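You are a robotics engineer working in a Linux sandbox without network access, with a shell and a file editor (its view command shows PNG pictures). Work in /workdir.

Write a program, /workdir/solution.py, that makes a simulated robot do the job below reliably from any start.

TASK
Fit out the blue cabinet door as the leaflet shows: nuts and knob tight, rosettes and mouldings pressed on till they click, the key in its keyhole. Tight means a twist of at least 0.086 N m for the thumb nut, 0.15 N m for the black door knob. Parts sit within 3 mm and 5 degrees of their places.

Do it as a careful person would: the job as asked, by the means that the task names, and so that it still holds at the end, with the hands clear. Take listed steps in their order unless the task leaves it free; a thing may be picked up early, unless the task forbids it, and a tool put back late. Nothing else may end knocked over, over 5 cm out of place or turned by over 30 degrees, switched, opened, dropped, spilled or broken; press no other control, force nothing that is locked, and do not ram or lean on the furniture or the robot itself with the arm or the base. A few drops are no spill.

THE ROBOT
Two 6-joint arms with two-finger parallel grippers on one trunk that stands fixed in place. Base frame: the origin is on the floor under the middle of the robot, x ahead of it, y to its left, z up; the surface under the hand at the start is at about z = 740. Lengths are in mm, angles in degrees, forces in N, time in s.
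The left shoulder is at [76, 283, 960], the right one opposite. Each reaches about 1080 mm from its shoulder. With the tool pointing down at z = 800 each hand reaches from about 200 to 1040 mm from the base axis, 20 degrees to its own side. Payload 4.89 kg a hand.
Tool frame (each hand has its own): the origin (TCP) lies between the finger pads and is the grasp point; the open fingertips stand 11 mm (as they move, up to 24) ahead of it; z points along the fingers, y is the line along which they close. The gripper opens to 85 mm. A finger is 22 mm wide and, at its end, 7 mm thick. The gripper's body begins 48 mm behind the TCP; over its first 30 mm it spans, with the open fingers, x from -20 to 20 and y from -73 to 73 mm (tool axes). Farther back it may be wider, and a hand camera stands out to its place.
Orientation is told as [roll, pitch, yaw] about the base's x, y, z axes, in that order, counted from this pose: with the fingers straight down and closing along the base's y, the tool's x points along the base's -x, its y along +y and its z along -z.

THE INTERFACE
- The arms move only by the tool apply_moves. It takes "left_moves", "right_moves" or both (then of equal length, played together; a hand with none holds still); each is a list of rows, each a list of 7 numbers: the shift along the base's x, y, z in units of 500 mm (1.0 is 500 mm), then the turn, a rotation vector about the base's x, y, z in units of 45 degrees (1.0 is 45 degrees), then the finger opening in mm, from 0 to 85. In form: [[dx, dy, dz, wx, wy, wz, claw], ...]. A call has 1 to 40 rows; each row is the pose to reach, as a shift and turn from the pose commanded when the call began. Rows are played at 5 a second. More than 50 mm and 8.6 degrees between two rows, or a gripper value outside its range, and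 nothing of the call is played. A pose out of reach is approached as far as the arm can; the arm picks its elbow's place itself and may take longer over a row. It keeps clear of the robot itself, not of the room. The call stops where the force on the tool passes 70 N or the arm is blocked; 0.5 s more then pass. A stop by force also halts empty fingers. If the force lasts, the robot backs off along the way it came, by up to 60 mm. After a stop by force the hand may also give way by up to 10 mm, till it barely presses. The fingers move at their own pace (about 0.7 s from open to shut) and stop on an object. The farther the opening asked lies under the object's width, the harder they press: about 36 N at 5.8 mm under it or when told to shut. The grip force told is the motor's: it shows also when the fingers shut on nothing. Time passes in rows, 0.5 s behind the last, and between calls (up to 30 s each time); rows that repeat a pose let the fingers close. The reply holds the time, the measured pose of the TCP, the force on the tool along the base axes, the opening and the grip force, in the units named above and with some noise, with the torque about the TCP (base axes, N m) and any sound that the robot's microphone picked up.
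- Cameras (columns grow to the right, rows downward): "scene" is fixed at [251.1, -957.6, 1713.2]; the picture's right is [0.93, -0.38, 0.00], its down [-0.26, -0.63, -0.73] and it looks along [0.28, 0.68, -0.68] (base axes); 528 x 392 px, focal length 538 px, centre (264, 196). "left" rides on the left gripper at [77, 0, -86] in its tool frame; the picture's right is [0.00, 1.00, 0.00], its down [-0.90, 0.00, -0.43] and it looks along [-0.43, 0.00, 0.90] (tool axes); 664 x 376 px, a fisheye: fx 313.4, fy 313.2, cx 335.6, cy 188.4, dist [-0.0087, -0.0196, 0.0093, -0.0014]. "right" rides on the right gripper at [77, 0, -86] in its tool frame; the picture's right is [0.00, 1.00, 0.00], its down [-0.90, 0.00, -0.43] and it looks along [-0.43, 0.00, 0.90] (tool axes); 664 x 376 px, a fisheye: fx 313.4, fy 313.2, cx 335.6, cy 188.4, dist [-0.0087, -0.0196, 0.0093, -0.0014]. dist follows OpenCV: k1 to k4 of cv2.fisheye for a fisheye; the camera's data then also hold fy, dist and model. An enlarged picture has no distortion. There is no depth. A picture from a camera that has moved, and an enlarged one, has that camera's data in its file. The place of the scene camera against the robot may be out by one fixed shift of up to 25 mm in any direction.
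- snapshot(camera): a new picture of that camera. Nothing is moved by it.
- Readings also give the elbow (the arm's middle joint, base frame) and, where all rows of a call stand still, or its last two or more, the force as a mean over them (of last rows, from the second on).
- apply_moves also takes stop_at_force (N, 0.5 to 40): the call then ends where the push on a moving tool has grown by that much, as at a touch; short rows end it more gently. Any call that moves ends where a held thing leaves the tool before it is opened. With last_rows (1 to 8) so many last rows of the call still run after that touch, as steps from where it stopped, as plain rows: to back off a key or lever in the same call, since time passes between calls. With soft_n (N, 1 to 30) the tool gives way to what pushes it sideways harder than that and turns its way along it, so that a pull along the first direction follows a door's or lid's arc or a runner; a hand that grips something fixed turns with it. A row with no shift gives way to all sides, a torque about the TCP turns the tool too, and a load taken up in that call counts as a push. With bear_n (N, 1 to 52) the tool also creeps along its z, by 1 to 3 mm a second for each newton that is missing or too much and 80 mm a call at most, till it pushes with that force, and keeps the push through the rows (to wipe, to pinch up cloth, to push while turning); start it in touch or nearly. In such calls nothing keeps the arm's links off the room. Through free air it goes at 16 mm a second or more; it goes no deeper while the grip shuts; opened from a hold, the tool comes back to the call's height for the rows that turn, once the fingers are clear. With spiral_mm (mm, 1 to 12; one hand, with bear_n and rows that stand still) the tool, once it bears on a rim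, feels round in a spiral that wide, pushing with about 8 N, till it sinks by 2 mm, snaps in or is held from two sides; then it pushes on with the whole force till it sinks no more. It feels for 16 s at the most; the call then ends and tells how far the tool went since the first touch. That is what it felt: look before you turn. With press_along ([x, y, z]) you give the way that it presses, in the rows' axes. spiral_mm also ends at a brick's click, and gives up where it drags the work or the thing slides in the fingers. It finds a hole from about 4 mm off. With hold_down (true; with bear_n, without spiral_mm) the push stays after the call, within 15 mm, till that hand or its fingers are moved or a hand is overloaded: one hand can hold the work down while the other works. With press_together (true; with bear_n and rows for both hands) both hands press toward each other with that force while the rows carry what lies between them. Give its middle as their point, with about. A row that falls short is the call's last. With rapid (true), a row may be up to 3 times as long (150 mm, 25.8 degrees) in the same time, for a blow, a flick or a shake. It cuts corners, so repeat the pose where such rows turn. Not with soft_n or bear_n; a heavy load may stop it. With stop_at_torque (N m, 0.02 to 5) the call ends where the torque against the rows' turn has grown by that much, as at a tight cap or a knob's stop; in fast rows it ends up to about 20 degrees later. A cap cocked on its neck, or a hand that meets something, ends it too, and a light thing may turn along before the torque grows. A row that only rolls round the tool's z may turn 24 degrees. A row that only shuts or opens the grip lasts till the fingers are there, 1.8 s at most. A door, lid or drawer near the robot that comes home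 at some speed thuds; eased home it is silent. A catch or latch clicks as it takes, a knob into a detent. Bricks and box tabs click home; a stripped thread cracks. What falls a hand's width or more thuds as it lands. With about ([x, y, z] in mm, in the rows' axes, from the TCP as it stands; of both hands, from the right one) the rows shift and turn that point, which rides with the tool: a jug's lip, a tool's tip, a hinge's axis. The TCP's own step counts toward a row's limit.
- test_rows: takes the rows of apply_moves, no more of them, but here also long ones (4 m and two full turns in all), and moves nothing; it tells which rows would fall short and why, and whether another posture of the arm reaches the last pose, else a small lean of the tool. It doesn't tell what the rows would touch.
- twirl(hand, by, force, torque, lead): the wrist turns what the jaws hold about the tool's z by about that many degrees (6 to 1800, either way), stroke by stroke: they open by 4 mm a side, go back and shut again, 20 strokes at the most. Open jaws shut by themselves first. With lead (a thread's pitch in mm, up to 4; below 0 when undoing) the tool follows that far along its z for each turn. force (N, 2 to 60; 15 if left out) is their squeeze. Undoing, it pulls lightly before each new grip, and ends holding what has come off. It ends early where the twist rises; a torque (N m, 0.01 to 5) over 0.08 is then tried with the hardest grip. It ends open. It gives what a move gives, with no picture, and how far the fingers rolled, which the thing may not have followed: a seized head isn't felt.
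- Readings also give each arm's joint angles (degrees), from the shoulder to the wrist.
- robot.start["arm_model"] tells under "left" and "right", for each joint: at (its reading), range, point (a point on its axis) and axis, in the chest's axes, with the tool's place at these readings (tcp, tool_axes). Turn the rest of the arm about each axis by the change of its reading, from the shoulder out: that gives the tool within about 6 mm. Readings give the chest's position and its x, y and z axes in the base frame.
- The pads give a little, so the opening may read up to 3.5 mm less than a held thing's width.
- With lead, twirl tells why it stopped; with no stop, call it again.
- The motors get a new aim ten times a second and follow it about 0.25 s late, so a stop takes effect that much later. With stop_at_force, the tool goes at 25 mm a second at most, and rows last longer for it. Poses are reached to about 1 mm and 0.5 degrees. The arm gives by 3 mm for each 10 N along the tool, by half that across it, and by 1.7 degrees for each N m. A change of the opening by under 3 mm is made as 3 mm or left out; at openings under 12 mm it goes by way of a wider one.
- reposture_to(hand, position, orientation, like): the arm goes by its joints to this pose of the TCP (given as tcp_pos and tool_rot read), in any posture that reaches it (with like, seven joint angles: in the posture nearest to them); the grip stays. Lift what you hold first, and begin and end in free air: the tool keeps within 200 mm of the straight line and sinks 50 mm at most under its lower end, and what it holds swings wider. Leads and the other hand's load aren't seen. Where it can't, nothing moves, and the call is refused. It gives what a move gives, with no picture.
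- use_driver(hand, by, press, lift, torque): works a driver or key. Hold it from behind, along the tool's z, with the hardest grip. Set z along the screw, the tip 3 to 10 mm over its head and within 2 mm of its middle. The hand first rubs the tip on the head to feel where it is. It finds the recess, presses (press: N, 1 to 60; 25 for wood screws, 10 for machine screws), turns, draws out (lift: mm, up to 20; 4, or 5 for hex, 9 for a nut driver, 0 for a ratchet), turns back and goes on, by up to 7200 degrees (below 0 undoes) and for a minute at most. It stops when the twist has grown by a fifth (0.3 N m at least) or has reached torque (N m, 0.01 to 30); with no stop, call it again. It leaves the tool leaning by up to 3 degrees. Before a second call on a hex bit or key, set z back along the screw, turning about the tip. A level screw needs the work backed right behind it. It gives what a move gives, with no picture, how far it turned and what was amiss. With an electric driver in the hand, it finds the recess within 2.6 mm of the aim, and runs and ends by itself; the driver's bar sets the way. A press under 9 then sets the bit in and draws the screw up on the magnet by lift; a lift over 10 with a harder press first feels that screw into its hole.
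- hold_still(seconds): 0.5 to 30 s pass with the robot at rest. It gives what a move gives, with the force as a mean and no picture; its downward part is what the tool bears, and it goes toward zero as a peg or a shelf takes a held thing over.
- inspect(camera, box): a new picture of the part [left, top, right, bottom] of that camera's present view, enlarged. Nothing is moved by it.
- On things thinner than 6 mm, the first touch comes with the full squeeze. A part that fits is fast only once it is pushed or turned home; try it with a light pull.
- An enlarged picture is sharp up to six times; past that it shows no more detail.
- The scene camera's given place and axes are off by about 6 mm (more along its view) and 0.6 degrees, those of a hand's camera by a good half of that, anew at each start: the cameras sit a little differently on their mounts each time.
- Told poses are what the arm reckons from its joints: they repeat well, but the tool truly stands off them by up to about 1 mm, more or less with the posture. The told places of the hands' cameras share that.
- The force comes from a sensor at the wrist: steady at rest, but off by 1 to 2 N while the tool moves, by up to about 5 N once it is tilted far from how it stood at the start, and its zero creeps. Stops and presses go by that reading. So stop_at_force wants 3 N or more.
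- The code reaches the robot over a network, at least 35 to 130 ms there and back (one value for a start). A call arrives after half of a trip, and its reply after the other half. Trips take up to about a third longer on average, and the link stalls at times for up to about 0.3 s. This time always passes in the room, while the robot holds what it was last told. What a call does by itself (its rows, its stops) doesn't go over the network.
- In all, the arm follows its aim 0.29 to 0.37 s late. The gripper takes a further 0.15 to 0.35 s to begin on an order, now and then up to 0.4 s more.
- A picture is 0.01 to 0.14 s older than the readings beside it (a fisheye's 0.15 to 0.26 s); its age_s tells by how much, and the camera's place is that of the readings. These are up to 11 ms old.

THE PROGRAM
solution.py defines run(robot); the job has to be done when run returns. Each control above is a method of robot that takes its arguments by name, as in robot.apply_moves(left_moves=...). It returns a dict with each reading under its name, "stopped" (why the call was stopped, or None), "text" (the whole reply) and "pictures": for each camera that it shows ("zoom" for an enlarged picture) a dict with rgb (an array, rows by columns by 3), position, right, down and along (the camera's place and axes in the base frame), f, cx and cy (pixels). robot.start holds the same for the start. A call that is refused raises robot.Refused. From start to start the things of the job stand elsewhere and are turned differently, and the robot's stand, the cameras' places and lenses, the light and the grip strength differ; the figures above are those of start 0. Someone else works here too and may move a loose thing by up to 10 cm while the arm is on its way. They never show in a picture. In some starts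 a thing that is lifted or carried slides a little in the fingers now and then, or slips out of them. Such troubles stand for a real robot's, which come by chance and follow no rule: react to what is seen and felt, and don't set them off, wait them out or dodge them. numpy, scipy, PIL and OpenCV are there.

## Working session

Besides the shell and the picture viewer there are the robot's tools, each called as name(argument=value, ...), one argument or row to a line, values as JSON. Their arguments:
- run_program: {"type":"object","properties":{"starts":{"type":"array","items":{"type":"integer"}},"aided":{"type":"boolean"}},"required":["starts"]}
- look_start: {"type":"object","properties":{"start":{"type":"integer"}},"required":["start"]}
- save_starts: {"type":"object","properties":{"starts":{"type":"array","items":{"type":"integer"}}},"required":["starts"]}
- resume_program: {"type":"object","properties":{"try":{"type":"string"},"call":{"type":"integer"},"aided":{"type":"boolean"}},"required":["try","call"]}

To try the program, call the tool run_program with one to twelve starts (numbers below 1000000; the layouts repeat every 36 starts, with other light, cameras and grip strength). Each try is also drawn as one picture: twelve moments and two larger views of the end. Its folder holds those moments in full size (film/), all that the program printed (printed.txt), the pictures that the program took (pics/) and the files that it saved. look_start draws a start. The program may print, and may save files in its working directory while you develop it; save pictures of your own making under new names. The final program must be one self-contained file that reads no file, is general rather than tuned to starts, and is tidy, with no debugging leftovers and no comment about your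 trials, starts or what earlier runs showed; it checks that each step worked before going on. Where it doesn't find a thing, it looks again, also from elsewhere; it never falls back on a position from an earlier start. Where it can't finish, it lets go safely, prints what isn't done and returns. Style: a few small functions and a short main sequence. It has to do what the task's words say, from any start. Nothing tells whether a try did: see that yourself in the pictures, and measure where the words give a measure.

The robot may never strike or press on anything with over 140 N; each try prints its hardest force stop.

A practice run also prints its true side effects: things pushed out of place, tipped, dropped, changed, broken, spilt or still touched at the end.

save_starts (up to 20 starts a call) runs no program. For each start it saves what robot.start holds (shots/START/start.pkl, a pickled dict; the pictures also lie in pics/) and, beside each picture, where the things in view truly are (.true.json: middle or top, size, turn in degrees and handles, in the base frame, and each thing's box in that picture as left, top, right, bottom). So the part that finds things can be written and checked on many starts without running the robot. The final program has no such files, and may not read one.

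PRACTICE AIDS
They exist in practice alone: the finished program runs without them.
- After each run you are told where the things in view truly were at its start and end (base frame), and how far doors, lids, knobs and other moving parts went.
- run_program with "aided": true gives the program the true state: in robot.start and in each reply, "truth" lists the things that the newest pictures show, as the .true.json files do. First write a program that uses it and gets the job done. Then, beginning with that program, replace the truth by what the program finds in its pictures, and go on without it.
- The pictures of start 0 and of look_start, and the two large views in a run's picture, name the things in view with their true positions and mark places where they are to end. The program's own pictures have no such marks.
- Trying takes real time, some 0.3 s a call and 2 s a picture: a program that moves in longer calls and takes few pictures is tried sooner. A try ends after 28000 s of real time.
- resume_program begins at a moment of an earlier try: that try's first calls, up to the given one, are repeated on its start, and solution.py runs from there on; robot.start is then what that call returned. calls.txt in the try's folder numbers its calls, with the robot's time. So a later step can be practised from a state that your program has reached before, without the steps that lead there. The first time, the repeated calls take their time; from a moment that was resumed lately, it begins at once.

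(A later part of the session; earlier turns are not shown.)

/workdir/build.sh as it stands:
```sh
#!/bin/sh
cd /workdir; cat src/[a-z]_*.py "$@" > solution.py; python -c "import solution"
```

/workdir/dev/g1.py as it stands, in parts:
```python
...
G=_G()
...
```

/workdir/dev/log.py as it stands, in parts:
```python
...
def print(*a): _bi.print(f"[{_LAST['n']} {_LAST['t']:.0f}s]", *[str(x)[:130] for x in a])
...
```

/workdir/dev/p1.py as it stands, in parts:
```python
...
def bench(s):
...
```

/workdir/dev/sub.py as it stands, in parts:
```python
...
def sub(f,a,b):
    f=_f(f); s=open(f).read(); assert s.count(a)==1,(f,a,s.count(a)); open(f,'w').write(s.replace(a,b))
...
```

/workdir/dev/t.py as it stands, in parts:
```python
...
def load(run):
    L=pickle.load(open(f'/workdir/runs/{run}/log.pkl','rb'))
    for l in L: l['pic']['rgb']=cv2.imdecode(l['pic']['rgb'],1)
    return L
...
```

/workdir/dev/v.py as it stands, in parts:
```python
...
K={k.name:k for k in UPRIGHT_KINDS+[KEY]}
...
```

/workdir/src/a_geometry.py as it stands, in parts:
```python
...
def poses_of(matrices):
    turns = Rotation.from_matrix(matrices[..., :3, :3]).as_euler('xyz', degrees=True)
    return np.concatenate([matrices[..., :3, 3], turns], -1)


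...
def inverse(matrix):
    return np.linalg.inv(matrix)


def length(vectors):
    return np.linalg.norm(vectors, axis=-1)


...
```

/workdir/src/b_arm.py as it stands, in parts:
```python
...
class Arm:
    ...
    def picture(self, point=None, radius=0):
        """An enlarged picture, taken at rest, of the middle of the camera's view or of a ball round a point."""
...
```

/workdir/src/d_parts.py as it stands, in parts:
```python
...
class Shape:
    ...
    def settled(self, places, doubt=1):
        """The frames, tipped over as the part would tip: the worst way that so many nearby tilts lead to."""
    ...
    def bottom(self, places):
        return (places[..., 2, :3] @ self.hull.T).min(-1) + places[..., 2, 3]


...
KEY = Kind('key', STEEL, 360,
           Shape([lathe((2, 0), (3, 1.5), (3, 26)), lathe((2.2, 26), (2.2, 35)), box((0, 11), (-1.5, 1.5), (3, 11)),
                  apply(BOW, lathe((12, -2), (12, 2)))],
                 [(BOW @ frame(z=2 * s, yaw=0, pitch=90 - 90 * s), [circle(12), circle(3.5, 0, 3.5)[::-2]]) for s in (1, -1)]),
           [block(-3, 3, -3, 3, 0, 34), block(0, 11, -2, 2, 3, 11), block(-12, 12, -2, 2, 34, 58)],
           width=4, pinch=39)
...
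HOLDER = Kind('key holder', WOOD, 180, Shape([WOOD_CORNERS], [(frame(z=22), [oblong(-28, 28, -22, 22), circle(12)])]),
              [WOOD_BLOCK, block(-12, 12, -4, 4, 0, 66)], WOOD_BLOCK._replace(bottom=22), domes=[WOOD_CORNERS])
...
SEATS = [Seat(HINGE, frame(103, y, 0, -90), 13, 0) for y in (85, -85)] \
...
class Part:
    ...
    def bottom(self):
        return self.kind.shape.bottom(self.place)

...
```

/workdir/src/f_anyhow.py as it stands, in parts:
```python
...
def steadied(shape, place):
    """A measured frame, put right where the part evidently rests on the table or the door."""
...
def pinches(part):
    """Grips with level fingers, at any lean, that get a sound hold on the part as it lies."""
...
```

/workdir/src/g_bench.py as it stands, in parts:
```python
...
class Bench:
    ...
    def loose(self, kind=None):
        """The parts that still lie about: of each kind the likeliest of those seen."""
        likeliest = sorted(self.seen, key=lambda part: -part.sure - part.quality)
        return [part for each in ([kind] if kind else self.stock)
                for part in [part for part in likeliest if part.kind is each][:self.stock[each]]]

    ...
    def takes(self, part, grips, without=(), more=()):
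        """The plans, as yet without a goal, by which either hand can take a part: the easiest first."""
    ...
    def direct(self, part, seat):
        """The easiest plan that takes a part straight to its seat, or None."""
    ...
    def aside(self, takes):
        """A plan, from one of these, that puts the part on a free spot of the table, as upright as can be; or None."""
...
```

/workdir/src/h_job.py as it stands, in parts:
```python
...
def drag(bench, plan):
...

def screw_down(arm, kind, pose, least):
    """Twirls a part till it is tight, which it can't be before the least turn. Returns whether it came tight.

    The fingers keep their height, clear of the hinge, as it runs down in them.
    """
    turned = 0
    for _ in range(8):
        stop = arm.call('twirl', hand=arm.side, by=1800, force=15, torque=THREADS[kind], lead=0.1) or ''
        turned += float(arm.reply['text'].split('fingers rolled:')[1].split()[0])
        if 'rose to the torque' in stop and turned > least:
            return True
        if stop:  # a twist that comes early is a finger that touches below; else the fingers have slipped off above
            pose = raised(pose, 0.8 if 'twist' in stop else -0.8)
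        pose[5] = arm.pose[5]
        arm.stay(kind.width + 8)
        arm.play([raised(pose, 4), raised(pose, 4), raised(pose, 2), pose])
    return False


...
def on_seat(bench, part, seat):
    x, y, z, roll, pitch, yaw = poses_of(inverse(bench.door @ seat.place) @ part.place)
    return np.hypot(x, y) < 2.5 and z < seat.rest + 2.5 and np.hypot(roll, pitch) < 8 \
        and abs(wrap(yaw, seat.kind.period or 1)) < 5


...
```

```bash
cd /workdir/dev; for f in log.py look.py fast.py brief.py drop.py t.py g1.py x6.py sub.py calls.py slips.py g3.py; do echo "#### $f"; cat $f; done; ls ../runs | tail -30
```

```text
#### log.py


# ---- dev only
import pickle as _pk, traceback as _tb, sys as _sys, builtins as _bi
_LOG, _CALLS, _LAST = [], [], {'t': 0, 'n': 0}
def _stack():
    f, names = _sys._getframe(2), []
    while f and f.f_code.co_name != '_run' and len(names) < 12:
        if f.f_code.co_name == 'run': break
        names.append(f.f_code.co_name); f = f.f_back
    return '/'.join(n for n in names[::-1] if n not in ('call', 'play', 'move', 'reach', '_logged', '<listcomp>') and n[0] != '_')
def print(*a): _bi.print(f"[{_LAST['n']} {_LAST['t']:.0f}s]", *[str(x)[:130] for x in a])
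class _Spy:
    def __init__(s, robot): s._r = robot; s.start = robot.start; s.Refused = robot.Refused; s.n = 0
    def __getattr__(s, name):
        def call(**k):
            r = getattr(s._r, name)(**k); s.n += 1; _LAST['reply'] = r; _LAST['n'] = s.n
            if 'time_s' in r:
                _LAST['t'] = r['time_s']
                side = k.get('hand') or ('left' if 'left_moves' in k else 'right')
                _CALLS.append(dict(n=s.n, t=r['time_s'], name=name, side=side, where=_stack(), opts={a: b for a, b in k.items() if 'moves' not in a}, stop=r['stopped'],
                    pose=np.r_[r[side + '_tcp_pos'], r[side + '_tool_rot']], w=r[side + '_grip_width'], F=r[side + '_contact_force'], M=r[side + '_moment'], step=len(_LAST['bench'].fitted) if 'bench' in _LAST else 0, truth=r.get('truth'), keys=name=='twirl' and list(r), plan=(lambda p: p and (p.part.kind.name, p.part.place, p.grip, p.goal))(_loc('plan')),
                    extra=[l for l in r['text'].split('\n') if not l.startswith(('left_', 'right_', 'chest', 'time_s', 'left joints', 'right joints', 'stopped in', 'stops so'))]))
            return r
        return call
_init = Bench.__init__
def _init2(self, robot): _init(self, robot); _LAST['bench'] = self
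Bench.__init__ = _init2
def _loc(name):
    f = _sys._getframe(2)
    while f:
        if name in f.f_locals: return f.f_locals[name]
        f = f.f_back
_picture = Arm.picture
def _logged(self, *a, **k):
    v = _picture(self, *a, **k); r = _LAST['reply']; b = _LAST.get('bench'); plan = _loc('plan'); grip = plan and plan.grip; pose = _loc('pose')
    p = dict(r['pictures']['zoom']); p['rgb'] = cv2.imencode('.png', v.rgb)[1]
    _LOG.append(dict(pic=p, error=self.camera_error, pose=self.pose, width=self.width, side=self.side, door=self.door, truth=r.get('truth'), t=_LAST.get('t'), n=_LAST['n'], tag=_stack(),
        leaflet=b and b.leaflet, step=b and len(b.fitted), seen=b and [(q.kind.name, q.place, q.quality) for q in b.seen], fitted=b and [(q.kind.name, q.place) for q in b.fitted],
        plan=plan and (plan.part.kind.name, plan.part.place, plan.grip, plan.goal), grip=grip, target=pose))
    return v
Arm.picture = _logged
_run = run
def run(robot):
    try:
        _run(_Spy(robot))
    except Exception:
        _bi.print('CRASH', _tb.format_exc()[-700:])
    finally:
        _pk.dump(_LOG, open('log.pkl', 'wb')); _pk.dump(_CALLS, open('calls.pkl', 'wb'))
        print('fitted', len(_LAST['bench'].fitted))
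#### look.py


_install = install
def install(bench, plan, seat):
    _install(bench, plan, seat)
    next(a for a in bench.arms[::-1] if length(a.pose[:3] - a.rest[:3]) > 20).picture()
#### fast.py


def screw_down(arm, kind, pose):
    return True
#### brief.py


_search = search
def search(bench, kind, near):
    known = len(bench.loose([kind]))
    for height, yaw in ((230, 0), (230, 70), (230, -70)):
        bench.note(bench.look_at(near, height, yaw))
        if len(bench.loose([kind])) > known: return
    raise Lost(f'no {kind.name}')
#### drop.py


def make_reachable(bench, parts, seat): raise Lost('skip')
Bench.shut_in = lambda self: iter(())
def search(bench, kind, near): raise Lost('skip')
def screw_down(arm, kind, pose): return True
def advance(bench, seat):
    parts = [p for p in bench.loose([seat.kind]) if all(length(p.at[:2] - d) > 25 for d in _dropped)]
    if not parts: raise Lost('skip')
    if seat.kind is KEY: orient_key(bench, parts[0])
    plan = easiest([bench.direct(part, seat) for part in parts])
    if plan is None: raise Lost('skip')
    if aim(bench, plan, seat.kind.opening): install(bench, plan, seat)
def fit(bench, seat):
    done = len(bench.fitted)
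    for _ in range(2):
        try:
            advance(bench, seat)
        except Lost: break
        except Trouble as t:
            print(t)
            try: recover(bench)
            except Trouble: pass
        if len(bench.fitted) > done: return
    bench.fitted.append(Part(seat.kind, frame(2000)))
_real, _dropped = install, []
def install(bench, plan, seat):
    rng = np.random.default_rng(int(abs(plan.part.at[0] * 1000)))
    arm, kind = plan.arm, seat.kind
    if kind is SHORT or rng.random() > {NUT: 0.5, ROSETTE: 0.5, HINGE: 0.5, PANEL: 0.3, LONG: 0.9}.get(kind, 0.85):
        return _real(bench, plan, seat)
    plan = take(bench, plan)
    target = bench.route(arm, hover(plan.goal @ plan.grip, plan.goal), arm.width, apply(inverse(plan.grip), body(kind)))[0]
    way = line(arm.aim, target, 30)[:30]
    k = rng.integers(0, max(len(way) - 1, 1))
    way[:, 3] += np.minimum(np.arange(len(way)) + 1, 5) * rng.uniform(-3, 3)
    here, ahead = frames(arm.aim), frames(way)
    turns = Rotation.from_matrix(ahead[:, :3, :3] @ here[:3, :3].T).as_rotvec(degrees=True)
    rows = np.c_[(ahead[:, :3, 3] - here[:3, 3]) / 500, turns / 45, np.where(np.arange(len(way)) >= k, kind.width + 12, 0)]
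    arm.call('apply_moves', **{arm.side + '_moves': rows.tolist()}, rapid=True)
    arm.claw = kind.width + 12
    arm.stay()
    bench.held = None
    bench.fitted.append(Part(kind, frame(2000)))
    at, truth = way[min(k + 1, len(way) - 1), :3], []
    def overview():
        for yaw in (0, 100, -100):
            bench.look_at(at, 230, yaw); truth.extend(_LAST['reply'].get('truth') or [])
    overview()
    known = [p.at[:2] for p in bench.loose() + bench.fitted] + _dropped
    name = {'knob': 'door knob'}.get(kind.name, kind.name)
    new = [t for t in truth if name in t['name'] and all(length(t['centre'][:2] - q) > 7 for q in known)]
    if new:
        centre = np.array(min(new, key=lambda t: length(t['centre'][:2] - at[:2]))['centre'], float)
        _dropped.append(centre[:2])
        bench.look_round(centre + rng.normal(0, 2, 3), length(body(kind)[:, :2]).max() + 25 + 15 * (kind is KEY))
#### t.py
import sys, pickle, glob, time
sys.path.insert(0,'/workdir'); sys.path.insert(0,'/workdir/dev')
import numpy as np, cv2
np.set_printoptions(suppress=True, precision=2, linewidth=170)
exec(''.join(open(f).read() for f in sorted(glob.glob('/workdir/src/[a-z]_*.py'))))
from mont import mont
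def load(run):
    L=pickle.load(open(f'/workdir/runs/{run}/log.pkl','rb'))
    for l in L: l['pic']['rgb']=cv2.imdecode(l['pic']['rgb'],1)
    return L
def vw(l, error=None): return View(l['pic'], l['error'] if error is None else error, frames(l['pose']), l['width'])
def dots(im, px, c=(255,0,255)):
    for u,v in px:
        if 0<=u<im.shape[1]-1 and 0<=v<im.shape[0]-1: im[int(round(v)),int(round(u))]=c
S11=[0,1,3,4,5,6,7,8,10,13,16,19]
def load11(s):
    C=pickle.load(open('/workdir/dev/cal011.pkl','rb')); L=load(f'011_start{s}')
    for l in L: l['door'],l['error']=C[s,l['side']]
    return L
TRUTH=pickle.load(open('/workdir/dev/truth.pkl','rb'))
#### g1.py
from v import *
class _G:
    def __getitem__(s,n): return pickle.load(open(f'/workdir/dev/drops/{n}.pkl','rb'))
G=_G()
def zoom(v,c,half,size=240):
    px=v.pixels(np.array([c],float))[0]; h=half*v.focal/((c-v.eye)@v.camera[:3,2]); sc=size/2/h
    M=np.array([[sc,0,size/2-px[0]*sc],[0,sc,size/2-px[1]*sc]]); return cv2.warpAffine(v.rgb,M,(size,size),flags=cv2.INTER_CUBIC),M
if __name__=='__main__':
    idx=eval(sys.argv[1]); half=float(sys.argv[2]); ims=[];lab=[]
    for n in idx:
        g=G[n]
        for l in g['round']:
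            ims.append(zoom(vw(l),np.array(g['truth']['centre']),half,200)[0]); lab.append(f"{n} t{g['truth']['tilt']}")
    mont(ims,8,(200,200),labels=lab)
#### x6.py
from v import *
from g1 import G,zoom
TH=pickle.load(open('TH.pkl','rb'))
def views_of(g,ls):
    out=[]
    for l in ls:
        v=vw(l); v.table_hue=TH[g['s']][l['side']]; out.append(v)
    return out
def known(g):
    l=g['round'][0]; c=np.array(g['truth']['centre'])
    parts=[(p,K[k].solid) for k,p in l['fitted'] if p[0,3]<1500]+[(p,(HOLDER if k=='key' else K[k]).solid) for k,p,q in l['seen'] if length(p[:2,3]-c[:2])>10 and q>0.55 and k!='key']
    return [(l['door'],DOOR[:6])]+[(l['leaflet']@p,pr) for p,pr in LEAFLET]+parts
if __name__=='__main__':
    res={}
    for n in eval(sys.argv[1]):
        g=G[n]; t=time.time(); kind=K[g['kind']]; tr=g['truth']; door=g['round'][0]['door']; ob=known(g)
        point=np.array(tr['centre'])+RANDOM.normal(0,3,3)
        scans=[Scan(v,kind,point,ob) for v in views_of(g,g['round'])]; t1=time.time()
        place,s=best_place(scans,likely_places(scans,scatter(kind.shape,point,12+kind.shape.size.max()/8,door,100000),ob,1)); res[n]=place
        e=Part(kind,place).middle-tr['centre']; tilt=np.degrees(np.arccos(place[2,2]))
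        bad=length(e)>3 or abs(tilt-tr['tilt'])>6
        print(n,g['kind'][-8:],np.round(e,1),round(tilt),tr['tilt'],'%.2f'%s,'%.0fs'%(time.time()-t),'BAD' if bad else '')
        pickle.dump(place,open(f'drops/p{n}.pkl','wb'))
#### sub.py
def _f(f): return f if '/' in f else '/workdir/src/'+f+('' if f.endswith('.py') else '.py')
def sub(f,a,b):
    f=_f(f); s=open(f).read(); assert s.count(a)==1,(f,a,s.count(a)); open(f,'w').write(s.replace(a,b))
def between(f,a,b,new):
    f=_f(f); s=open(f).read(); i=s.index(a); j=s.index(b,i) if b else len(s); open(f,'w').write(s[:i]+new+s[j:])
#### calls.py
import pickle,sys,numpy as np
np.set_printoptions(suppress=True, precision=1, linewidth=200)
def calls(run): return pickle.load(open(f'/workdir/runs/{run}/calls.pkl','rb'))
def show(c): print(c['n'],f"{c['t']:.0f}s",c['side'][0],c['where'][-34:],' '.join(f'{x:.1f}' for x in c['pose']),'w',c['w'],'F',' '.join(f'{x:.0f}' for x in c['F']),(c['stop'] or '').replace('stopped in row','r').replace('the force on the tool changed by as much as was asked','TOUCH').split('; the commanded')[0][:110],[e[:90] for e in c['extra']] or '')
if __name__=='__main__':
    for c in calls(sys.argv[1]):
        if eval(sys.argv[2],dict(c)): show(c)
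#### slips.py
from t import *
from calls import calls
def slips(run):
    C=calls(run); L=None; out=[]
    for i,c in enumerate(C):
        if c['stop'] and 'left the tool' in c['stop']:
            L=L or load(run)
            g=[d for d in C[:i] if d['where'].endswith('take/stay')][-1]
            b=[l for l in L if l['n']>c['n']][0]; a=[l for l in L if l['n']<c['n']][-1]
            name=c['plan'][0]; key={'knob':'door knob'}.get(name,name)
            T=sorted([t for t in b['truth'] if key in t['name']],key=lambda t:length(np.array(t['centre'][:2])-c['pose'][:2]))[:1]
            print(run,c['n'],name,c['where'][-16:],f"dt {c['t']-g['t']:.1f} from",g['pose'][:2].round(),'hand',c['pose'].round(),'w',g['w'],'->',[(t['centre'],t['yaw'],t['tilt']) for t in T],'door',b['door'][:2,3].round(),c['extra'])
            out.append(b['pic']['rgb'])
    return out
if __name__=='__main__':
    ims=[]
    for r in sys.argv[1:]:
        for d in sorted(glob.glob(f'/workdir/runs/{r}_start*')): ims+=slips(d.split('/')[-1])
    mont(ims,4,(380,380))
#### g3.py
from x6 import *
def over(v,kind,F,half,size=380):
    s=kind.shape; c=apply(F,[s.middle])[0]; im,M=zoom(v,c,half,size)
    o=s.outlines[(SIGHTS@(apply(inverse(F),[v.eye])[0]-s.middle)).argmax()][:,0]
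    for u in v.pixels(apply(F,o))*M[0,0]+M[:,2]: cv2.circle(im,(int(round(u[0])),int(round(u[1]))),1,(255,0,255),-1)
    return im
if __name__=='__main__':
    ims=[]
    for n,half in eval(sys.argv[1]):
        g=G[n]; F=pickle.load(open(f'drops/p{n}.pkl','rb'))
        ims+=[over(vw(l),K[g['kind']],F,half) for l in g['round']]
    mont(ims,4,(380,380))
017_start10
017_start13
017_start2
017_start4
017_start6
017_start9
018_start0
018_start3
018_start4
018_start7
019_start0
019_start11
019_start12
019_start14
019_start15
019_start17
019_start18
019_start19
019_start4
019_start7
020_start37
020_start38
020_start39
020_start41
020_start42
020_start44
020_start45
020_start46
020_start49
020_start52
```

```bash
cd /workdir/dev; cat v.py; python - <<'E'
from sub import *
sub('/workdir/dev/log.py',"p and (p.part.kind.name, p.part.place, p.grip, p.goal)","p and (p.part.kind.name, p.part.place, p.grip.hand, p.goal, p.grip.width)")
sub('/workdir/dev/log.py',"grip = plan and plan.grip;","grip = plan and plan.grip.hand;")
sub('/workdir/dev/log.py',"plan.part.place, plan.grip, plan.goal), grip","plan.part.place, plan.grip.hand, plan.goal), grip")
sub('/workdir/dev/log.py',"q.place, q.quality) for q in b.seen","q.place, q.quality, q.sure) for q in b.seen")
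open('fast.py','w').write('''

def screw_down(arm, kind, pose, least):
    return True
''')
open('look.py','w').write('''

_install = install
def install(bench, plan, seat):
    home = _install(bench, plan, seat)
    next(a for a in bench.arms[::-1] if not a.resting).picture()
    return home
''')
E
cat > b1.py <<'E'
from v import *
from g1 import G
START=pickle.load(open(sorted(glob.glob('/workdir/shots/*/start.pkl'))[0],'rb'))
class R: start=START
def bench_of(g,place):
    l=g['round'][0]; c=np.array(g['truth']['centre'])
    b=Bench.__new__(Bench); b.arms=[Arm(R,'right'),Arm(R,'left')]
    for a in b.arms: a.door=l['door']
    b.door,b.leaflet,b.fixtures=l['door'],l['leaflet'],[]
    b.stock=Counter(HOLDER if seat.kind is KEY else seat.kind for seat in SEATS)
    b.fitted=[Part(K[k],p) for k,p in l['fitted'] if p[0,3]<1500]
    b.seen=[Part(HOLDER if k=='key' else K[k],p,q,True) for k,p,q in l['seen'] if length(p[:2,3]-c[:2])>10 and q>0.55]
    b.duds,b.last_seen,b.held,b.setbacks=[],{},None,0
    kind=K[g['kind']]
    if kind is KEY: b.stock=Counter([KEY])
    part=Part(kind,steadied(kind.shape,place),0.9,True,True); b.seen.append(part)
    return b,part,SEATS[len(l['fitted'])-1]
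if __name__=='__main__':
  for n in eval(sys.argv[1]):
    g=G[n]; place=pickle.load(open(f'drops/p{n}.pkl','rb'))
    b,part,seat=bench_of(g,place)
    t=time.time(); loc=poses_of(inverse(b.door)@part.place)
    msg=f"{n} {g['kind'][-8:]:8} at {loc[:2].round()} bot {part.bottom-740:.1f} tilt {np.degrees(np.arccos(part.place[2,2].clip(-1,1))):.0f} "
    if on_seat(b,part,seat): print(msg,'SEATED'); continue
    if part.upright or part.kind is KEY:
        p=b.direct(part,seat)
        if p: print(msg,'direct %.0f'%p.ease,'%.1fs'%(time.time()-t)); continue
    gr=pinches(part); t1=time.time(); tk=b.takes(part,gr); t2=time.time(); p=b.aside(tk); t3=time.time()
    msg+=f'pin {len(gr)} takes {len(tk)} '
    if p:
        h=poses_of(part.place@p.grip.hand); h2=poses_of(p.goal@p.grip.hand); rest=part.kind.shape.settled(p.goal[None])[0]
        msg+=f"ease {p.ease:.0f} w {p.grip.width:.1f} flaw {p.grip.flaw:.0f} lean {h[4]:.0f} -> {h2[3]:.0f},{h2[4]:.0f} rel tilt {np.degrees(np.arccos(p.goal[2,2].clip(-1,1))):.0f} up {part.kind.shape.bottom(p.goal)-740:.0f} end {np.degrees(np.arccos(rest[2,2].clip(-1,1))):.0f}"
    else:
        p=b.drag(part); msg+='DRAG '+(str((p.goal-part.place)[:2,3].round()) if p else 'NONE')
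    print(msg,'%.0f %.0f %.0f %.0fs'%(t1-t,t2-t1,t3-t2,time.time()-t3),flush=True)
E
export OMP_NUM_THREADS=1 OPENBLAS_NUM_THREADS=1; timeout 550 python b1.py "range(0,41)" > /tmp/o1 2>&1 & timeout 550 python b1.py "range(41,82)" > /tmp/o2 2>&1; wait; cat /tmp/o1 /tmp/o2
```

```text
from t import *
K={k.name:k for k in UPRIGHT_KINDS+[KEY]}
def crop(v,F,k,half,size=300,extra=(),at=None):
    loops=[apply(F,k.outline(apply(inverse(F),[v.eye])[0])[:,0])] if k else [F[None,:3,3]]
    px=v.pixels(np.vstack(loops)); c=px.mean(0) if at is None else v.pixels(np.array([at]))[0]; h=half*v.focal/length(v.eye-F[:3,3]); sc=size/2/h
    M=np.array([[sc,0,size/2-c[0]*sc],[0,sc,size/2-c[1]*sc]]); im=cv2.warpAffine(v.rgb,M,(size,size),flags=cv2.INTER_CUBIC); dots(im,px*sc+M[:,2])
    for e in extra: dots(im,v.pixels(e)*sc+M[:,2],(0,255,0))
    return im
0 hinge    at [155.  -2.] bot 0.0 tilt 167 pin 296 takes 7 ease -58 w 47.2 flaw 34 lean 0 -> 0,0 rel tilt 167 up 0 end 168 0 0 3 0s
1 humb nut at [ 93. 222.] bot 0.0 tilt 91 pin 461 takes 362 ease -16 w 18.0 flaw 2 lean 0 -> -0,65 rel tilt 26 up 0 end 0 0 0 2 0s
2 ackplate at [-3. 53.] bot 0.0 tilt 180 pin 582 takes 508 ease -61 w 33.9 flaw 23 lean -28 -> 0,63 rel tilt 90 up 0 end 90 1 1 3 0s
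3 knob     at [-128.  -13.] bot 0.9 tilt 89 pin 1057 takes 683 ease -31 w 31.9 flaw 3 lean -28 -> -0,63 rel tilt 1 up 0 end 0 1 1 2 0s
4 rosette  at [-61. 167.] bot 0.0 tilt 89 pin 1007 takes 42 ease -60 w 14.5 flaw 32 lean -15 -> -45,-4 rel tilt 45 up 0 end 0 0 1 2 0s
5 moulding at [  40. -254.] bot 0.0 tilt 169 pin 513 takes 289 ease -86 w 19.3 flaw 33 lean 40 -> -0,-78 rel tilt 63 up 0 end 0 1 0 2 0s
6 key      at [ 59. 203.] bot 0.1 tilt 89 pin 71 takes 11 ease -44 w 14.1 flaw 39 lean 0 -> -0,-3 rel tilt 91 up 0 end 92 0 0 1 0s
7 humb nut at [-87. 230.] bot 0.0 tilt 85 pin 560 takes 823 ease -12 w 18.0 flaw 1 lean 0 -> 0,63 rel tilt 23 up 0 end 0 0 1 2 0s
8 ackplate at [-72. 135.] bot 32.0 tilt 0 pin 321 takes 527 ease -51 w 34.0 flaw 32 lean 0 -> 0,0 rel tilt 0 up 0 end 0 0 0 2 0s
9 rosette  at [ 52. 192.] bot 0.0 tilt 0  direct -74 0.1s
10 rosette  at [ 63. 119.] bot 31.5 tilt 83 pin 562 takes 240 ease -84 w 25.9 flaw 31 lean 28 -> 0,-48 rel tilt 7 up 0 end 0 1 0 2 0s
11 rosette  at [-55. 109.] bot 32.0 tilt 89 pin 1013 takes 1031 ease -67 w 26.0 flaw 25 lean 40 -> -0,-40 rel tilt 9 up 0 end 0 0 1 2 0s
12 moulding at [  78. -187.] bot 0.0 tilt 0  direct -77 0.0s
13 moulding at [-50. -52.] bot 32.0 tilt 90 pin 946 takes 531 ease -133 w 13.0 flaw 39 lean 60 -> -45,-19 rel tilt 48 up 0 end 0 1 1 2 0s
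14 hinge    at [-57. 246.] bot 0.0 tilt 0  direct -98 0.1s
15 humb nut at [-44. 241.] bot 3.3 tilt 89 pin 483 takes 380 ease -69 w 18.0 flaw 30 lean 28 -> 0,-48 rel tilt 14 up 0 end 0 0 0 2 0s
16 ackplate at [ -7. 114.] bot 32.0 tilt 0 pin 321 takes 98 ease -109 w 33.9 flaw 19 lean 0 -> 0,0 rel tilt 0 up 0 end 0 0 0 1 0s
17 knob     at [-10.  15.] bot -1.0 tilt 66 pin 530 takes 106 ease -57 w 32.0 flaw 34 lean -15 -> -0,50 rel tilt 1 up 0 end 0 1 0 2 0s
18 rosette  at [ -8. -62.] bot 0.0 tilt 0  direct -51 0.0s
19 moulding at [  14. -207.] bot 0.0 tilt 0  direct -63 0.0s
20 key      at [ 73. 299.] bot 0.0 tilt 89  direct -122 1.0s
21 humb nut at [-203.  329.] bot 0.0 tilt 0  direct -7 0.1s
22 humb nut at [-182.  252.] bot 0.0 tilt 88 pin 508 takes 772 ease -12 w 18.0 flaw 2 lean 0 -> -0,65 rel tilt 23 up 0 end 0 0 1 2 0s
23 humb nut at [-3. 74.] bot 0.0 tilt 0  direct -49 0.1s
24 knob     at [-39.  70.] bot 0.1 tilt 89 pin 1040 takes 0 DRAG [  0. -15.] 1 1 0 1s
25 rosette  at [ 31. 125.] bot 32.0 tilt 90 pin 1009 takes 555 ease -57 w 26.0 flaw 26 lean 0 -> -0,65 rel tilt 25 up 0 end 0 0 1 2 0s
26 moulding at [  12. -251.] bot 0.0 tilt 169 pin 509 takes 530 ease -154 w 18.6 flaw 48 lean 60 -> -0,-80 rel tilt 41 up 0 end 0 1 0 1 0s
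27 key      at [ 53. 214.] bot 0.0 tilt 90 pin 71 takes 12 ease -43 w 14.1 flaw 36 lean 0 -> -0,0 rel tilt 90 up 0 end 92 0 0 1 0s
28 hinge    at [161.  60.] bot 0.0 tilt 168 pin 279 takes 79 ease -118 w 71.6 flaw 33 lean -28 -> -0,63 rel tilt 77 up 0 end 52 0 0 2 0s
29 humb nut at [-63. 136.] bot 32.0 tilt 0 pin 1500 takes 2247 ease -17 w 17.9 flaw 15 lean 0 -> 0,0 rel tilt 0 up 0 end 0 1 1 2 0s
30 humb nut at [ 20. 173.] bot 0.0 tilt 86 pin 550 takes 52 ease -44 w 18.0 flaw 31 lean 0 -> 0,68 rel tilt 19 up 0 end 0 0 0 1 0s
31 ackplate at [-86.  45.] bot 32.0 tilt 0 pin 321 takes 397 ease -41 w 34.0 flaw 32 lean 0 -> 0,0 rel tilt 0 up 0 end 0 0 0 2 0s
32 knob     at [-28. 115.] bot 31.8 tilt 92 pin 1120 takes 928 ease -90 w 32.0 flaw 28 lean -28 -> 0,65 rel tilt 1 up 0 end 0 1 1 2 0s
33 panel    at [-32. -22.] bot 23.4 tilt 9 pin 218 takes 247 ease -21 w 32.1 flaw 19 lean 0 -> 0,-10 rel tilt 2 up 0 end 0 4 1 2 0s
34 rosette  at [131. -56.] bot 0.0 tilt 89 pin 987 takes 241 ease -31 w 26.0 flaw 3 lean 0 -> 0,63 rel tilt 27 up 0 end 0 0 1 1 0s
35 rosette  at [51. 20.] bot 20.8 tilt 32 pin 719 takes 324 ease -38 w 26.0 flaw 24 lean 0 -> -0,32 rel tilt 0 up 0 end 0 0 1 1 0s
36 rosette  at [-71. 181.] bot 0.0 tilt 0  direct -49 0.1s
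37 rosette  at [-158.  202.] bot 0.0 tilt 90 pin 1009 takes 960 ease -11 w 26.0 flaw 1 lean 0 -> 0,65 rel tilt 25 up 0 end 0 0 1 2 0s
38 moulding at [  31. -138.] bot 23.3 tilt 170 pin 1500 takes 1457 ease -100 w 19.0 flaw 23 lean 60 -> 0,-80 rel tilt 34 up 0 end 0 2 1 1 0s
39 moulding at [-32. -37.] bot 41.7 tilt 9 pin 1500 takes 2843 ease -42 w 18.5 flaw 35 lean 0 -> 0,-7 rel tilt 4 up 0 end 0 3 1 2 0s
40 key      at [-24. 224.] bot -0.2 tilt 75  direct -123 0.8s
41 hinge    at [165. 319.] bot 0.0 tilt 0  direct -107 0.1s
42 hinge    at [-94. 249.] bot 0.0 tilt 0  direct -56 0.1s
43 humb nut at [-47. 113.] bot 32.0 tilt 0 pin 1500 takes 1241 ease -41 w 17.9 flaw 29 lean 0 -> 0,0 rel tilt 0 up 0 end 0 2 2 3 0s
44 humb nut at [-208.  113.] bot 0.0 tilt 0  direct -20 0.1s
45 ackplate at [-3. 72.] bot 0.0 tilt 179 pin 593 takes 54 ease -103 w 33.9 flaw 33 lean -28 -> 0,60 rel tilt 91 up 0 end 90 0 0 2 0s
46 knob     at [-148.    5.] bot -0.8 tilt 68 pin 545 takes 119 ease -55 w 36.0 flaw 40 lean -15 -> -45,-19 rel tilt 27 up 4 end 0 1 1 2 0s
47 rosette  at [ 35. 254.] bot 0.0 tilt 0  direct -46 0.0s
48 key      at [-54.  94.] bot 32.0 tilt 90  direct -250 0.2s
49 hinge    at [145.  80.] bot 0.3 tilt 29 pin 1098 takes 287 ease -31 w 46.9 flaw 29 lean 0 -> 0,-22 rel tilt 6 up 0 end 0 2 1 2 0s
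50 humb nut at [221. 345.] bot 0.0 tilt 0  direct -11 0.1s
51 ackplate at [-255.  314.] bot 0.0 tilt 0  direct -34 0.2s
52 rosette  at [-50.  13.] bot 32.0 tilt 0 pin 1500 takes 2612 ease -18 w 26.0 flaw 1 lean 0 -> 0,0 rel tilt 0 up 0 end 0 1 2 2 0s
53 rosette  at [-45. 267.] bot 0.0 tilt 0  direct -45 0.1s
54 moulding at [ 158. -256.] bot 0.0 tilt 0  direct -65 0.0s
55 moulding at [-190. -140.] bot 0.0 tilt 0  direct -84 0.1s
56 key      at [-2. 85.] bot 32.0 tilt 90 pin 58 takes 29 ease -68 w 24.2 flaw 28 lean 0 -> -0,0 rel tilt 90 up 0 end 92 0 0 2 0s
57 humb nut at [59. 90.] bot 32.0 tilt 91 pin 470 takes 383 ease -70 w 17.9 flaw 27 lean 0 -> 0,63 rel tilt 29 up 0 end 0 0 1 2 0s
58 humb nut at [-29.  16.] bot 0.0 tilt 86 pin 554 takes 29 ease -46 w 18.0 flaw 33 lean 0 -> 0,48 rel tilt 38 up 4 end 0 0 0 2 0s
59 ackplate at [ 18. 264.] bot 0.0 tilt 0  direct -34 0.2s
60 knob     at [-138.  -11.] bot 0.0 tilt 180 pin 1456 takes 407 ease -49 w 32.0 flaw 9 lean -40 -> -0,63 rel tilt 77 up 0 end 75 2 1 1 0s
61 rosette  at [ 50. 103.] bot 32.0 tilt 0 pin 1500 takes 1859 ease -19 w 26.0 flaw 19 lean 0 -> 0,0 rel tilt 0 up 0 end 0 1 1 2 0s
62 moulding at [ -32. -281.] bot 0.6 tilt 8 pin 1067 takes 630 ease -17 w 18.9 flaw 11 lean 0 -> 0,8 rel tilt 7 up 0 end 0 1 1 1 0s
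63 hinge    at [-124.  264.] bot 0.9 tilt 30 pin 672 takes 884 ease -18 w 71.6 flaw 15 lean 0 -> -0,-20 rel tilt 10 up 0 end 0 1 1 2 0s
64 hinge    at [ -0. -29.] bot 0.0 tilt 0  direct -57 0.1s
65 humb nut at [-41.  32.] bot 0.0 tilt 88 pin 497 takes 28 ease -89 w 20.2 flaw 39 lean 0 -> -0,-50 rel tilt 89 up 0 end 90 0 0 2 0s
66 ackplate at [-92. 126.] bot 32.0 tilt 0 pin 321 takes 529 ease -48 w 34.0 flaw 32 lean 0 -> 0,0 rel tilt 0 up 0 end 0 0 0 2 0s
67 knob     at [ 39. -55.] bot 0.0 tilt 148 pin 298 takes 192 ease -39 w 32.0 flaw 10 lean 0 -> -0,68 rel tilt 81 up 0 end 75 1 0 1 0s
68 rosette  at [129. 212.] bot 0.0 tilt 89 pin 758 takes 403 ease -7 w 26.0 flaw 1 lean 0 -> 0,63 rel tilt 26 up 0 end 0 0 0 1 0s
69 rosette  at [-20. -32.] bot 3.3 tilt 0 pin 1500 takes 1012 ease -2 w 26.0 flaw 1 lean 0 -> 0,0 rel tilt 0 up 0 end 0 1 1 2 0s
70 moulding at [  17. -260.] bot 0.0 tilt 0  direct -48 0.0s
71 key      at [107. 246.] bot 0.0 tilt 90  direct -147 0.2s
72 humb nut at [-107.  127.] bot 32.0 tilt 89 pin 486 takes 727 ease -36 w 18.0 flaw 6 lean 0 -> 0,63 rel tilt 26 up 0 end 0 0 0 2 0s
73 ackplate at [-89.  -1.] bot 32.9 tilt 47 pin 429 takes 533 ease -32 w 33.9 flaw 30 lean 0 -> 0,-35 rel tilt 12 up 0 end 0 0 0 2 0s
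74 knob     at [169. 193.] bot -1.1 tilt 67 pin 528 takes 26 ease -126 w 31.9 flaw 33 lean 0 -> 0,67 rel tilt 1 up 0 end 0 1 0 2 0s
75 panel    at [ -98. -199.] bot 0.4 tilt 12 pin 179 takes 156 ease -29 w 32.0 flaw 21 lean 0 -> -0,-10 rel tilt 4 up 0 end 0 5 0 1 0s
76 rosette  at [  6. 191.] bot 0.0 tilt 179 pin 1500 takes 91 ease -42 w 26.1 flaw 2 lean -15 -> 0,63 rel tilt 103 up 0 end 90 1 1 1 0s
77 rosette  at [ 35. 264.] bot -0.4 tilt 82 pin 583 takes 408 ease -9 w 26.0 flaw 1 lean 0 -> 0,63 rel tilt 20 up 0 end 0 0 0 1 0s
78 rosette  at [14. 21.] bot 0.0 tilt 180 pin 1500 takes 1355 ease -34 w 26.0 flaw 2 lean -28 -> 0,60 rel tilt 92 up 0 end 90 1 1 2 0s
79 moulding at [ 11. -17.] bot -5.2 tilt 16 pin 1500 takes 313 ease -41 w 19.0 flaw 38 lean 0 -> 0,15 rel tilt 8 up 0 end 0 2 1 1 0s
80 moulding at [  13. -322.] bot 0.0 tilt 0  direct -62 0.0s
81 key      at [-61.  90.] bot 32.0 tilt 89  direct -116 1.4s
```

```bash
cd /workdir; ./build.sh dev/log.py
```

```text
(no output)
```

run_program(
  starts=[0,4,7],
  aided=true,
)

```text
start 0: the program ran to its end; ended at 121 s after 84 calls; force stops 0; side effects: none; picture: runs/021_start0/film.png
truly, at the start (base frame, mm): brass hinge middle [608.0, 315.0, 746.0], turned 56.0 degrees; brass hinge middle [446.0, 130.0, 746.0], turned -147.0 degrees; knob backplate middle [968.0, 230.0, 744.0], turned 52.0 degrees; stencilled panel middle [474.0, -287.0, 749.0], turned 170.0 degrees; cabinet key middle [701.0, 352.0, 777.0], turned -96.0 degrees; thumb nut middle [772.0, 191.0, 750.0], turned 151.0 degrees; thumb nut middle [756.0, 302.0, 750.0], turned -44.0 degrees; thumb nut middle [523.0, 284.0, 750.0], turned -169.0 degrees; thumb nut middle [364.0, 219.0, 750.0], turned -56.0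 degrees; black door knob middle [763.0, 97.0, 756.0], turned 164.0 degrees; carved rosette middle [597.0, 5.0, 748.0], turned -68.0 degrees; carved rosette middle [651.0, 481.0, 748.0], turned -147.0 degrees; carved rosette middle [581.0, 167.0, 748.0], turned -111.0 degrees; carved rosette middle [830.0, 204.0, 748.0], turned 30.0 degrees; long moulding middle [780.0, -287.0, 746.0], turned -83.0 degrees; long moulding middle [772.0, -76.0, 746.0], turned -108.0 degrees
truly, at the end (base frame, mm): brass hinge middle [608.0, 315.0, 746.0], turned 56.0 degrees; brass hinge middle [446.0, 130.0, 746.0], turned -147.0 degrees; knob backplate middle [968.0, 230.0, 744.0], turned 52.0 degrees; stencilled panel middle [474.0, -287.0, 749.0], turned 170.0 degrees; cabinet key middle [701.0, 352.0, 777.0], turned -96.0 degrees; thumb nut middle [772.0, 191.0, 750.0], turned 151.0 degrees; thumb nut middle [756.0, 302.0, 750.0], turned -44.0 degrees; thumb nut middle [523.0, 284.0, 750.0], turned -169.0 degrees; thumb nut middle [364.0, 219.0, 750.0], turned -56.0 degrees; black door knob middle [763.0, 97.0, 756.0], turned 164.0 degrees; carved rosette middle [597.0, 5.0, 748.0], turned -68.0 degrees; carved rosette middle [651.0, 481.0, 748.0], turned -147.0 degrees; carved rosette middle [581.0, 167.0, 748.0], turned -111.0 degrees; carved rosette middle [830.0, 204.0, 748.0], turned 30.0 degrees; long moulding middle [780.0, -287.0, 746.0], turned -83.0 degrees; long moulding middle [772.0, -76.0, 746.0], turned -108.0 degrees
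CRASH        ~~~^^^^^^^^^^^^^^^^^^^^^^^^^^^^^^^^^^^^^^^^^
  File "solution.py", line 1674, in <genexpr>
    if any(advance(bench, seat) for _ in range(20)):
           ~~~~~~~^^^^^^^^^^^^^
  File "solution.py", line 1641, in advance
    parts = bench.loose(seat.kind)
  File "solution.py", line 1109, in loose
    likeliest = sorted(self.seen, key=lambda part: -part.sure - part.quality)
  File "solution.py", line 1109, in <lambda>
    likeliest = sorted(self.seen, key=lambda part: -part.sure - part.quality)
                                                   ^^^^^^^^^^
TypeError: The numpy boolean negative, the `-` operator, is not supported, use the `~` operator or the logical_not function instead.

[84 121s] fitted 0

start 4: the program ran to its end; ended at 126 s after 84 calls; force stops 0; side effects: none; picture: runs/021_start4/film.png
truly, at the start (base frame, mm): brass hinge middle [634.0, 299.0, 746.0], turned -17.0 degrees; brass hinge middle [730.0, 474.0, 746.0], turned 0.0 degrees; knob backplate middle [771.0, 155.0, 744.0], turned -6.0 degrees; stencilled panel middle [479.0, -316.0, 749.0], turned 99.0 degrees; cabinet key middle [804.0, 353.0, 777.0], turned -95.0 degrees; thumb nut middle [654.0, -51.0, 750.0], turned -155.0 degrees; thumb nut middle [633.0, 484.0, 750.0], turned 137.0 degrees; thumb nut middle [622.0, 141.0, 750.0], turned -38.0 degrees; thumb nut middle [750.0, 379.0, 750.0], turned 4.0 degrees; black door knob middle [1023.0, 304.0, 756.0], turned -34.0 degrees; carved rosette middle [506.0, 118.0, 748.0], turned 33.0 degrees; carved rosette middle [605.0, 201.0, 748.0], turned 22.0 degrees; carved rosette middle [1008.0, 216.0, 748.0], turned 82.0 degrees; carved rosette middle [836.0, 150.0, 748.0], turned -68.0 degrees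; long moulding middle [639.0, -388.0, 746.0], turned -100.0 degrees; long moulding middle [719.0, -382.0, 746.0], turned -89.0 degrees
truly, at the end (base frame, mm): brass hinge middle [634.0, 299.0, 746.0], turned -17.0 degrees; brass hinge middle [730.0, 474.0, 746.0], turned 0.0 degrees; knob backplate middle [771.0, 155.0, 744.0], turned -6.0 degrees; stencilled panel middle [479.0, -316.0, 749.0], turned 99.0 degrees; cabinet key middle [804.0, 353.0, 777.0], turned -95.0 degrees; thumb nut middle [654.0, -51.0, 750.0], turned -155.0 degrees; thumb nut middle [633.0, 484.0, 750.0], turned 137.0 degrees; thumb nut middle [622.0, 141.0, 750.0], turned -38.0 degrees; thumb nut middle [750.0, 379.0, 750.0], turned 4.0 degrees; black door knob middle [1023.0, 304.0, 756.0], turned -34.0 degrees; carved rosette middle [506.0, 118.0, 748.0], turned 33.0 degrees; carved rosette middle [605.0, 201.0, 748.0], turned 22.0 degrees; carved rosette middle [1008.0, 216.0, 748.0], turned 82.0 degrees; carved rosette middle [836.0, 150.0, 748.0], turned -68.0 degrees; long moulding middle [639.0, -388.0, 746.0], turned -100.0 degrees; long moulding middle [719.0, -382.0, 746.0], turned -89.0 degrees
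CRASH        ~~~^^^^^^^^^^^^^^^^^^^^^^^^^^^^^^^^^^^^^^^^^
  File "solution.py", line 1674, in <genexpr>
    if any(advance(bench, seat) for _ in range(20)):
           ~~~~~~~^^^^^^^^^^^^^
  File "solution.py", line 1641, in advance
    parts = bench.loose(seat.kind)
  File "solution.py", line 1109, in loose
    likeliest = sorted(self.seen, key=lambda part: -part.sure - part.quality)
  File "solution.py", line 1109, in <lambda>
    likeliest = sorted(self.seen, key=lambda part: -part.sure - part.quality)
                                                   ^^^^^^^^^^
TypeError: The numpy boolean negative, the `-` operator, is not supported, use the `~` operator or the logical_not function instead.

[84 126s] fitted 0

start 7: the program ran to its end; ended at 124 s after 84 calls; force stops 0; side effects: none; picture: runs/021_start7/film.png
truly, at the start (base frame, mm): brass hinge middle [645.0, 207.0, 746.0], turned -85.0 degrees; brass hinge middle [641.0, 502.0, 746.0], turned 33.0 degrees; knob backplate middle [433.0, 55.0, 744.0], turned 49.0 degrees; stencilled panel middle [619.0, -351.0, 749.0], turned -91.0 degrees; cabinet key middle [717.0, 290.0, 777.0], turned -80.0 degrees; thumb nut middle [449.0, 382.0, 750.0], turned -61.0 degrees; thumb nut middle [437.0, -111.0, 750.0], turned -171.0 degrees; thumb nut middle [589.0, 187.0, 750.0], turned -48.0 degrees; thumb nut middle [727.0, 198.0, 750.0], turned 36.0 degrees; black door knob middle [465.0, 264.0, 756.0], turned 146.0 degrees; carved rosette middle [781.0, 168.0, 748.0], turned -82.0 degrees; carved rosette middle [508.0, 139.0, 748.0], turned 79.0 degrees; carved rosette middle [683.0, 393.0, 748.0], turned 29.0 degrees; carved rosette middle [586.0, 396.0, 748.0], turned -178.0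 degrees; long moulding middle [397.0, -263.0, 746.0], turned 69.0 degrees; long moulding middle [783.0, -393.0, 746.0], turned 180.0 degrees
truly, at the end (base frame, mm): brass hinge middle [645.0, 207.0, 746.0], turned -85.0 degrees; brass hinge middle [641.0, 502.0, 746.0], turned 33.0 degrees; knob backplate middle [433.0, 55.0, 744.0], turned 49.0 degrees; stencilled panel middle [619.0, -351.0, 749.0], turned -91.0 degrees; cabinet key middle [717.0, 290.0, 777.0], turned -80.0 degrees; thumb nut middle [449.0, 382.0, 750.0], turned -61.0 degrees; thumb nut middle [437.0, -111.0, 750.0], turned -171.0 degrees; thumb nut middle [589.0, 187.0, 750.0], turned -48.0 degrees; thumb nut middle [727.0, 198.0, 750.0], turned 36.0 degrees; black door knob middle [465.0, 264.0, 756.0], turned 146.0 degrees; carved rosette middle [781.0, 168.0, 748.0], turned -82.0 degrees; carved rosette middle [508.0, 139.0, 748.0], turned 79.0 degrees; carved rosette middle [683.0, 393.0, 748.0], turned 29.0 degrees; carved rosette middle [586.0, 396.0, 748.0], turned -178.0 degrees; long moulding middle [397.0, -263.0, 746.0], turned 69.0 degrees; long moulding middle [783.0, -393.0, 746.0], turned 180.0 degrees
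CRASH        ~~~^^^^^^^^^^^^^^^^^^^^^^^^^^^^^^^^^^^^^^^^^
  File "solution.py", line 1674, in <genexpr>
    if any(advance(bench, seat) for _ in range(20)):
           ~~~~~~~^^^^^^^^^^^^^
  File "solution.py", line 1641, in advance
    parts = bench.loose(seat.kind)
  File "solution.py", line 1109, in loose
    likeliest = sorted(self.seen, key=lambda part: -part.sure - part.quality)
  File "solution.py", line 1109, in <lambda>
    likeliest = sorted(self.seen, key=lambda part: -part.sure - part.quality)
                                                   ^^^^^^^^^^
TypeError: The numpy boolean negative, the `-` operator, is not supported, use the `~` operator or the logical_not function instead.

[84 124s] fitted 0
```

```bash
cd /workdir/dev; python - <<'E'
from sub import *
sub('g_bench',"key=lambda part: -part.sure - part.quality)","key=lambda part: (part.sure, part.quality), reverse=True)")
s=open('log.py').read()
s=s.replace("_run = run\n","""_survey = survey
def survey(bench):
    _survey(bench)
    print('survey', ' '.join(f'{p.kind.name[:2]}{p.quality:.2f}' for p in bench.loose())[:125], '|', ' '.join(f'{p.kind.name[:2]}{p.quality:.2f}' for p in bench.seen if p not in bench.loose()))
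_examine = examine
def examine(bench, part):
    found = _examine(bench, part); p = bench.seen[-1]
    print('examine', part.kind.name, np.round(part.middle), found and (np.round(p.middle, 1), 'tilt %.0f q %.2f' % (np.degrees(np.arccos(min(p.place[2, 2], 1))), p.quality)))
    return found
def _told(f):
    def told(bench, thing, *a):
        print(f.__name__, getattr(thing, 'name', None) or thing.part.kind.name)
        return f(bench, thing, *a)
    told.__name__ = '_told'
    return told
search, put_down, drag = _told(search), _told(put_down), _told(drag)
_run = run
""")
open('log.py','w').write(s)
E
cd ..; ./build.sh dev/log.py
```

```text
(no output)
```

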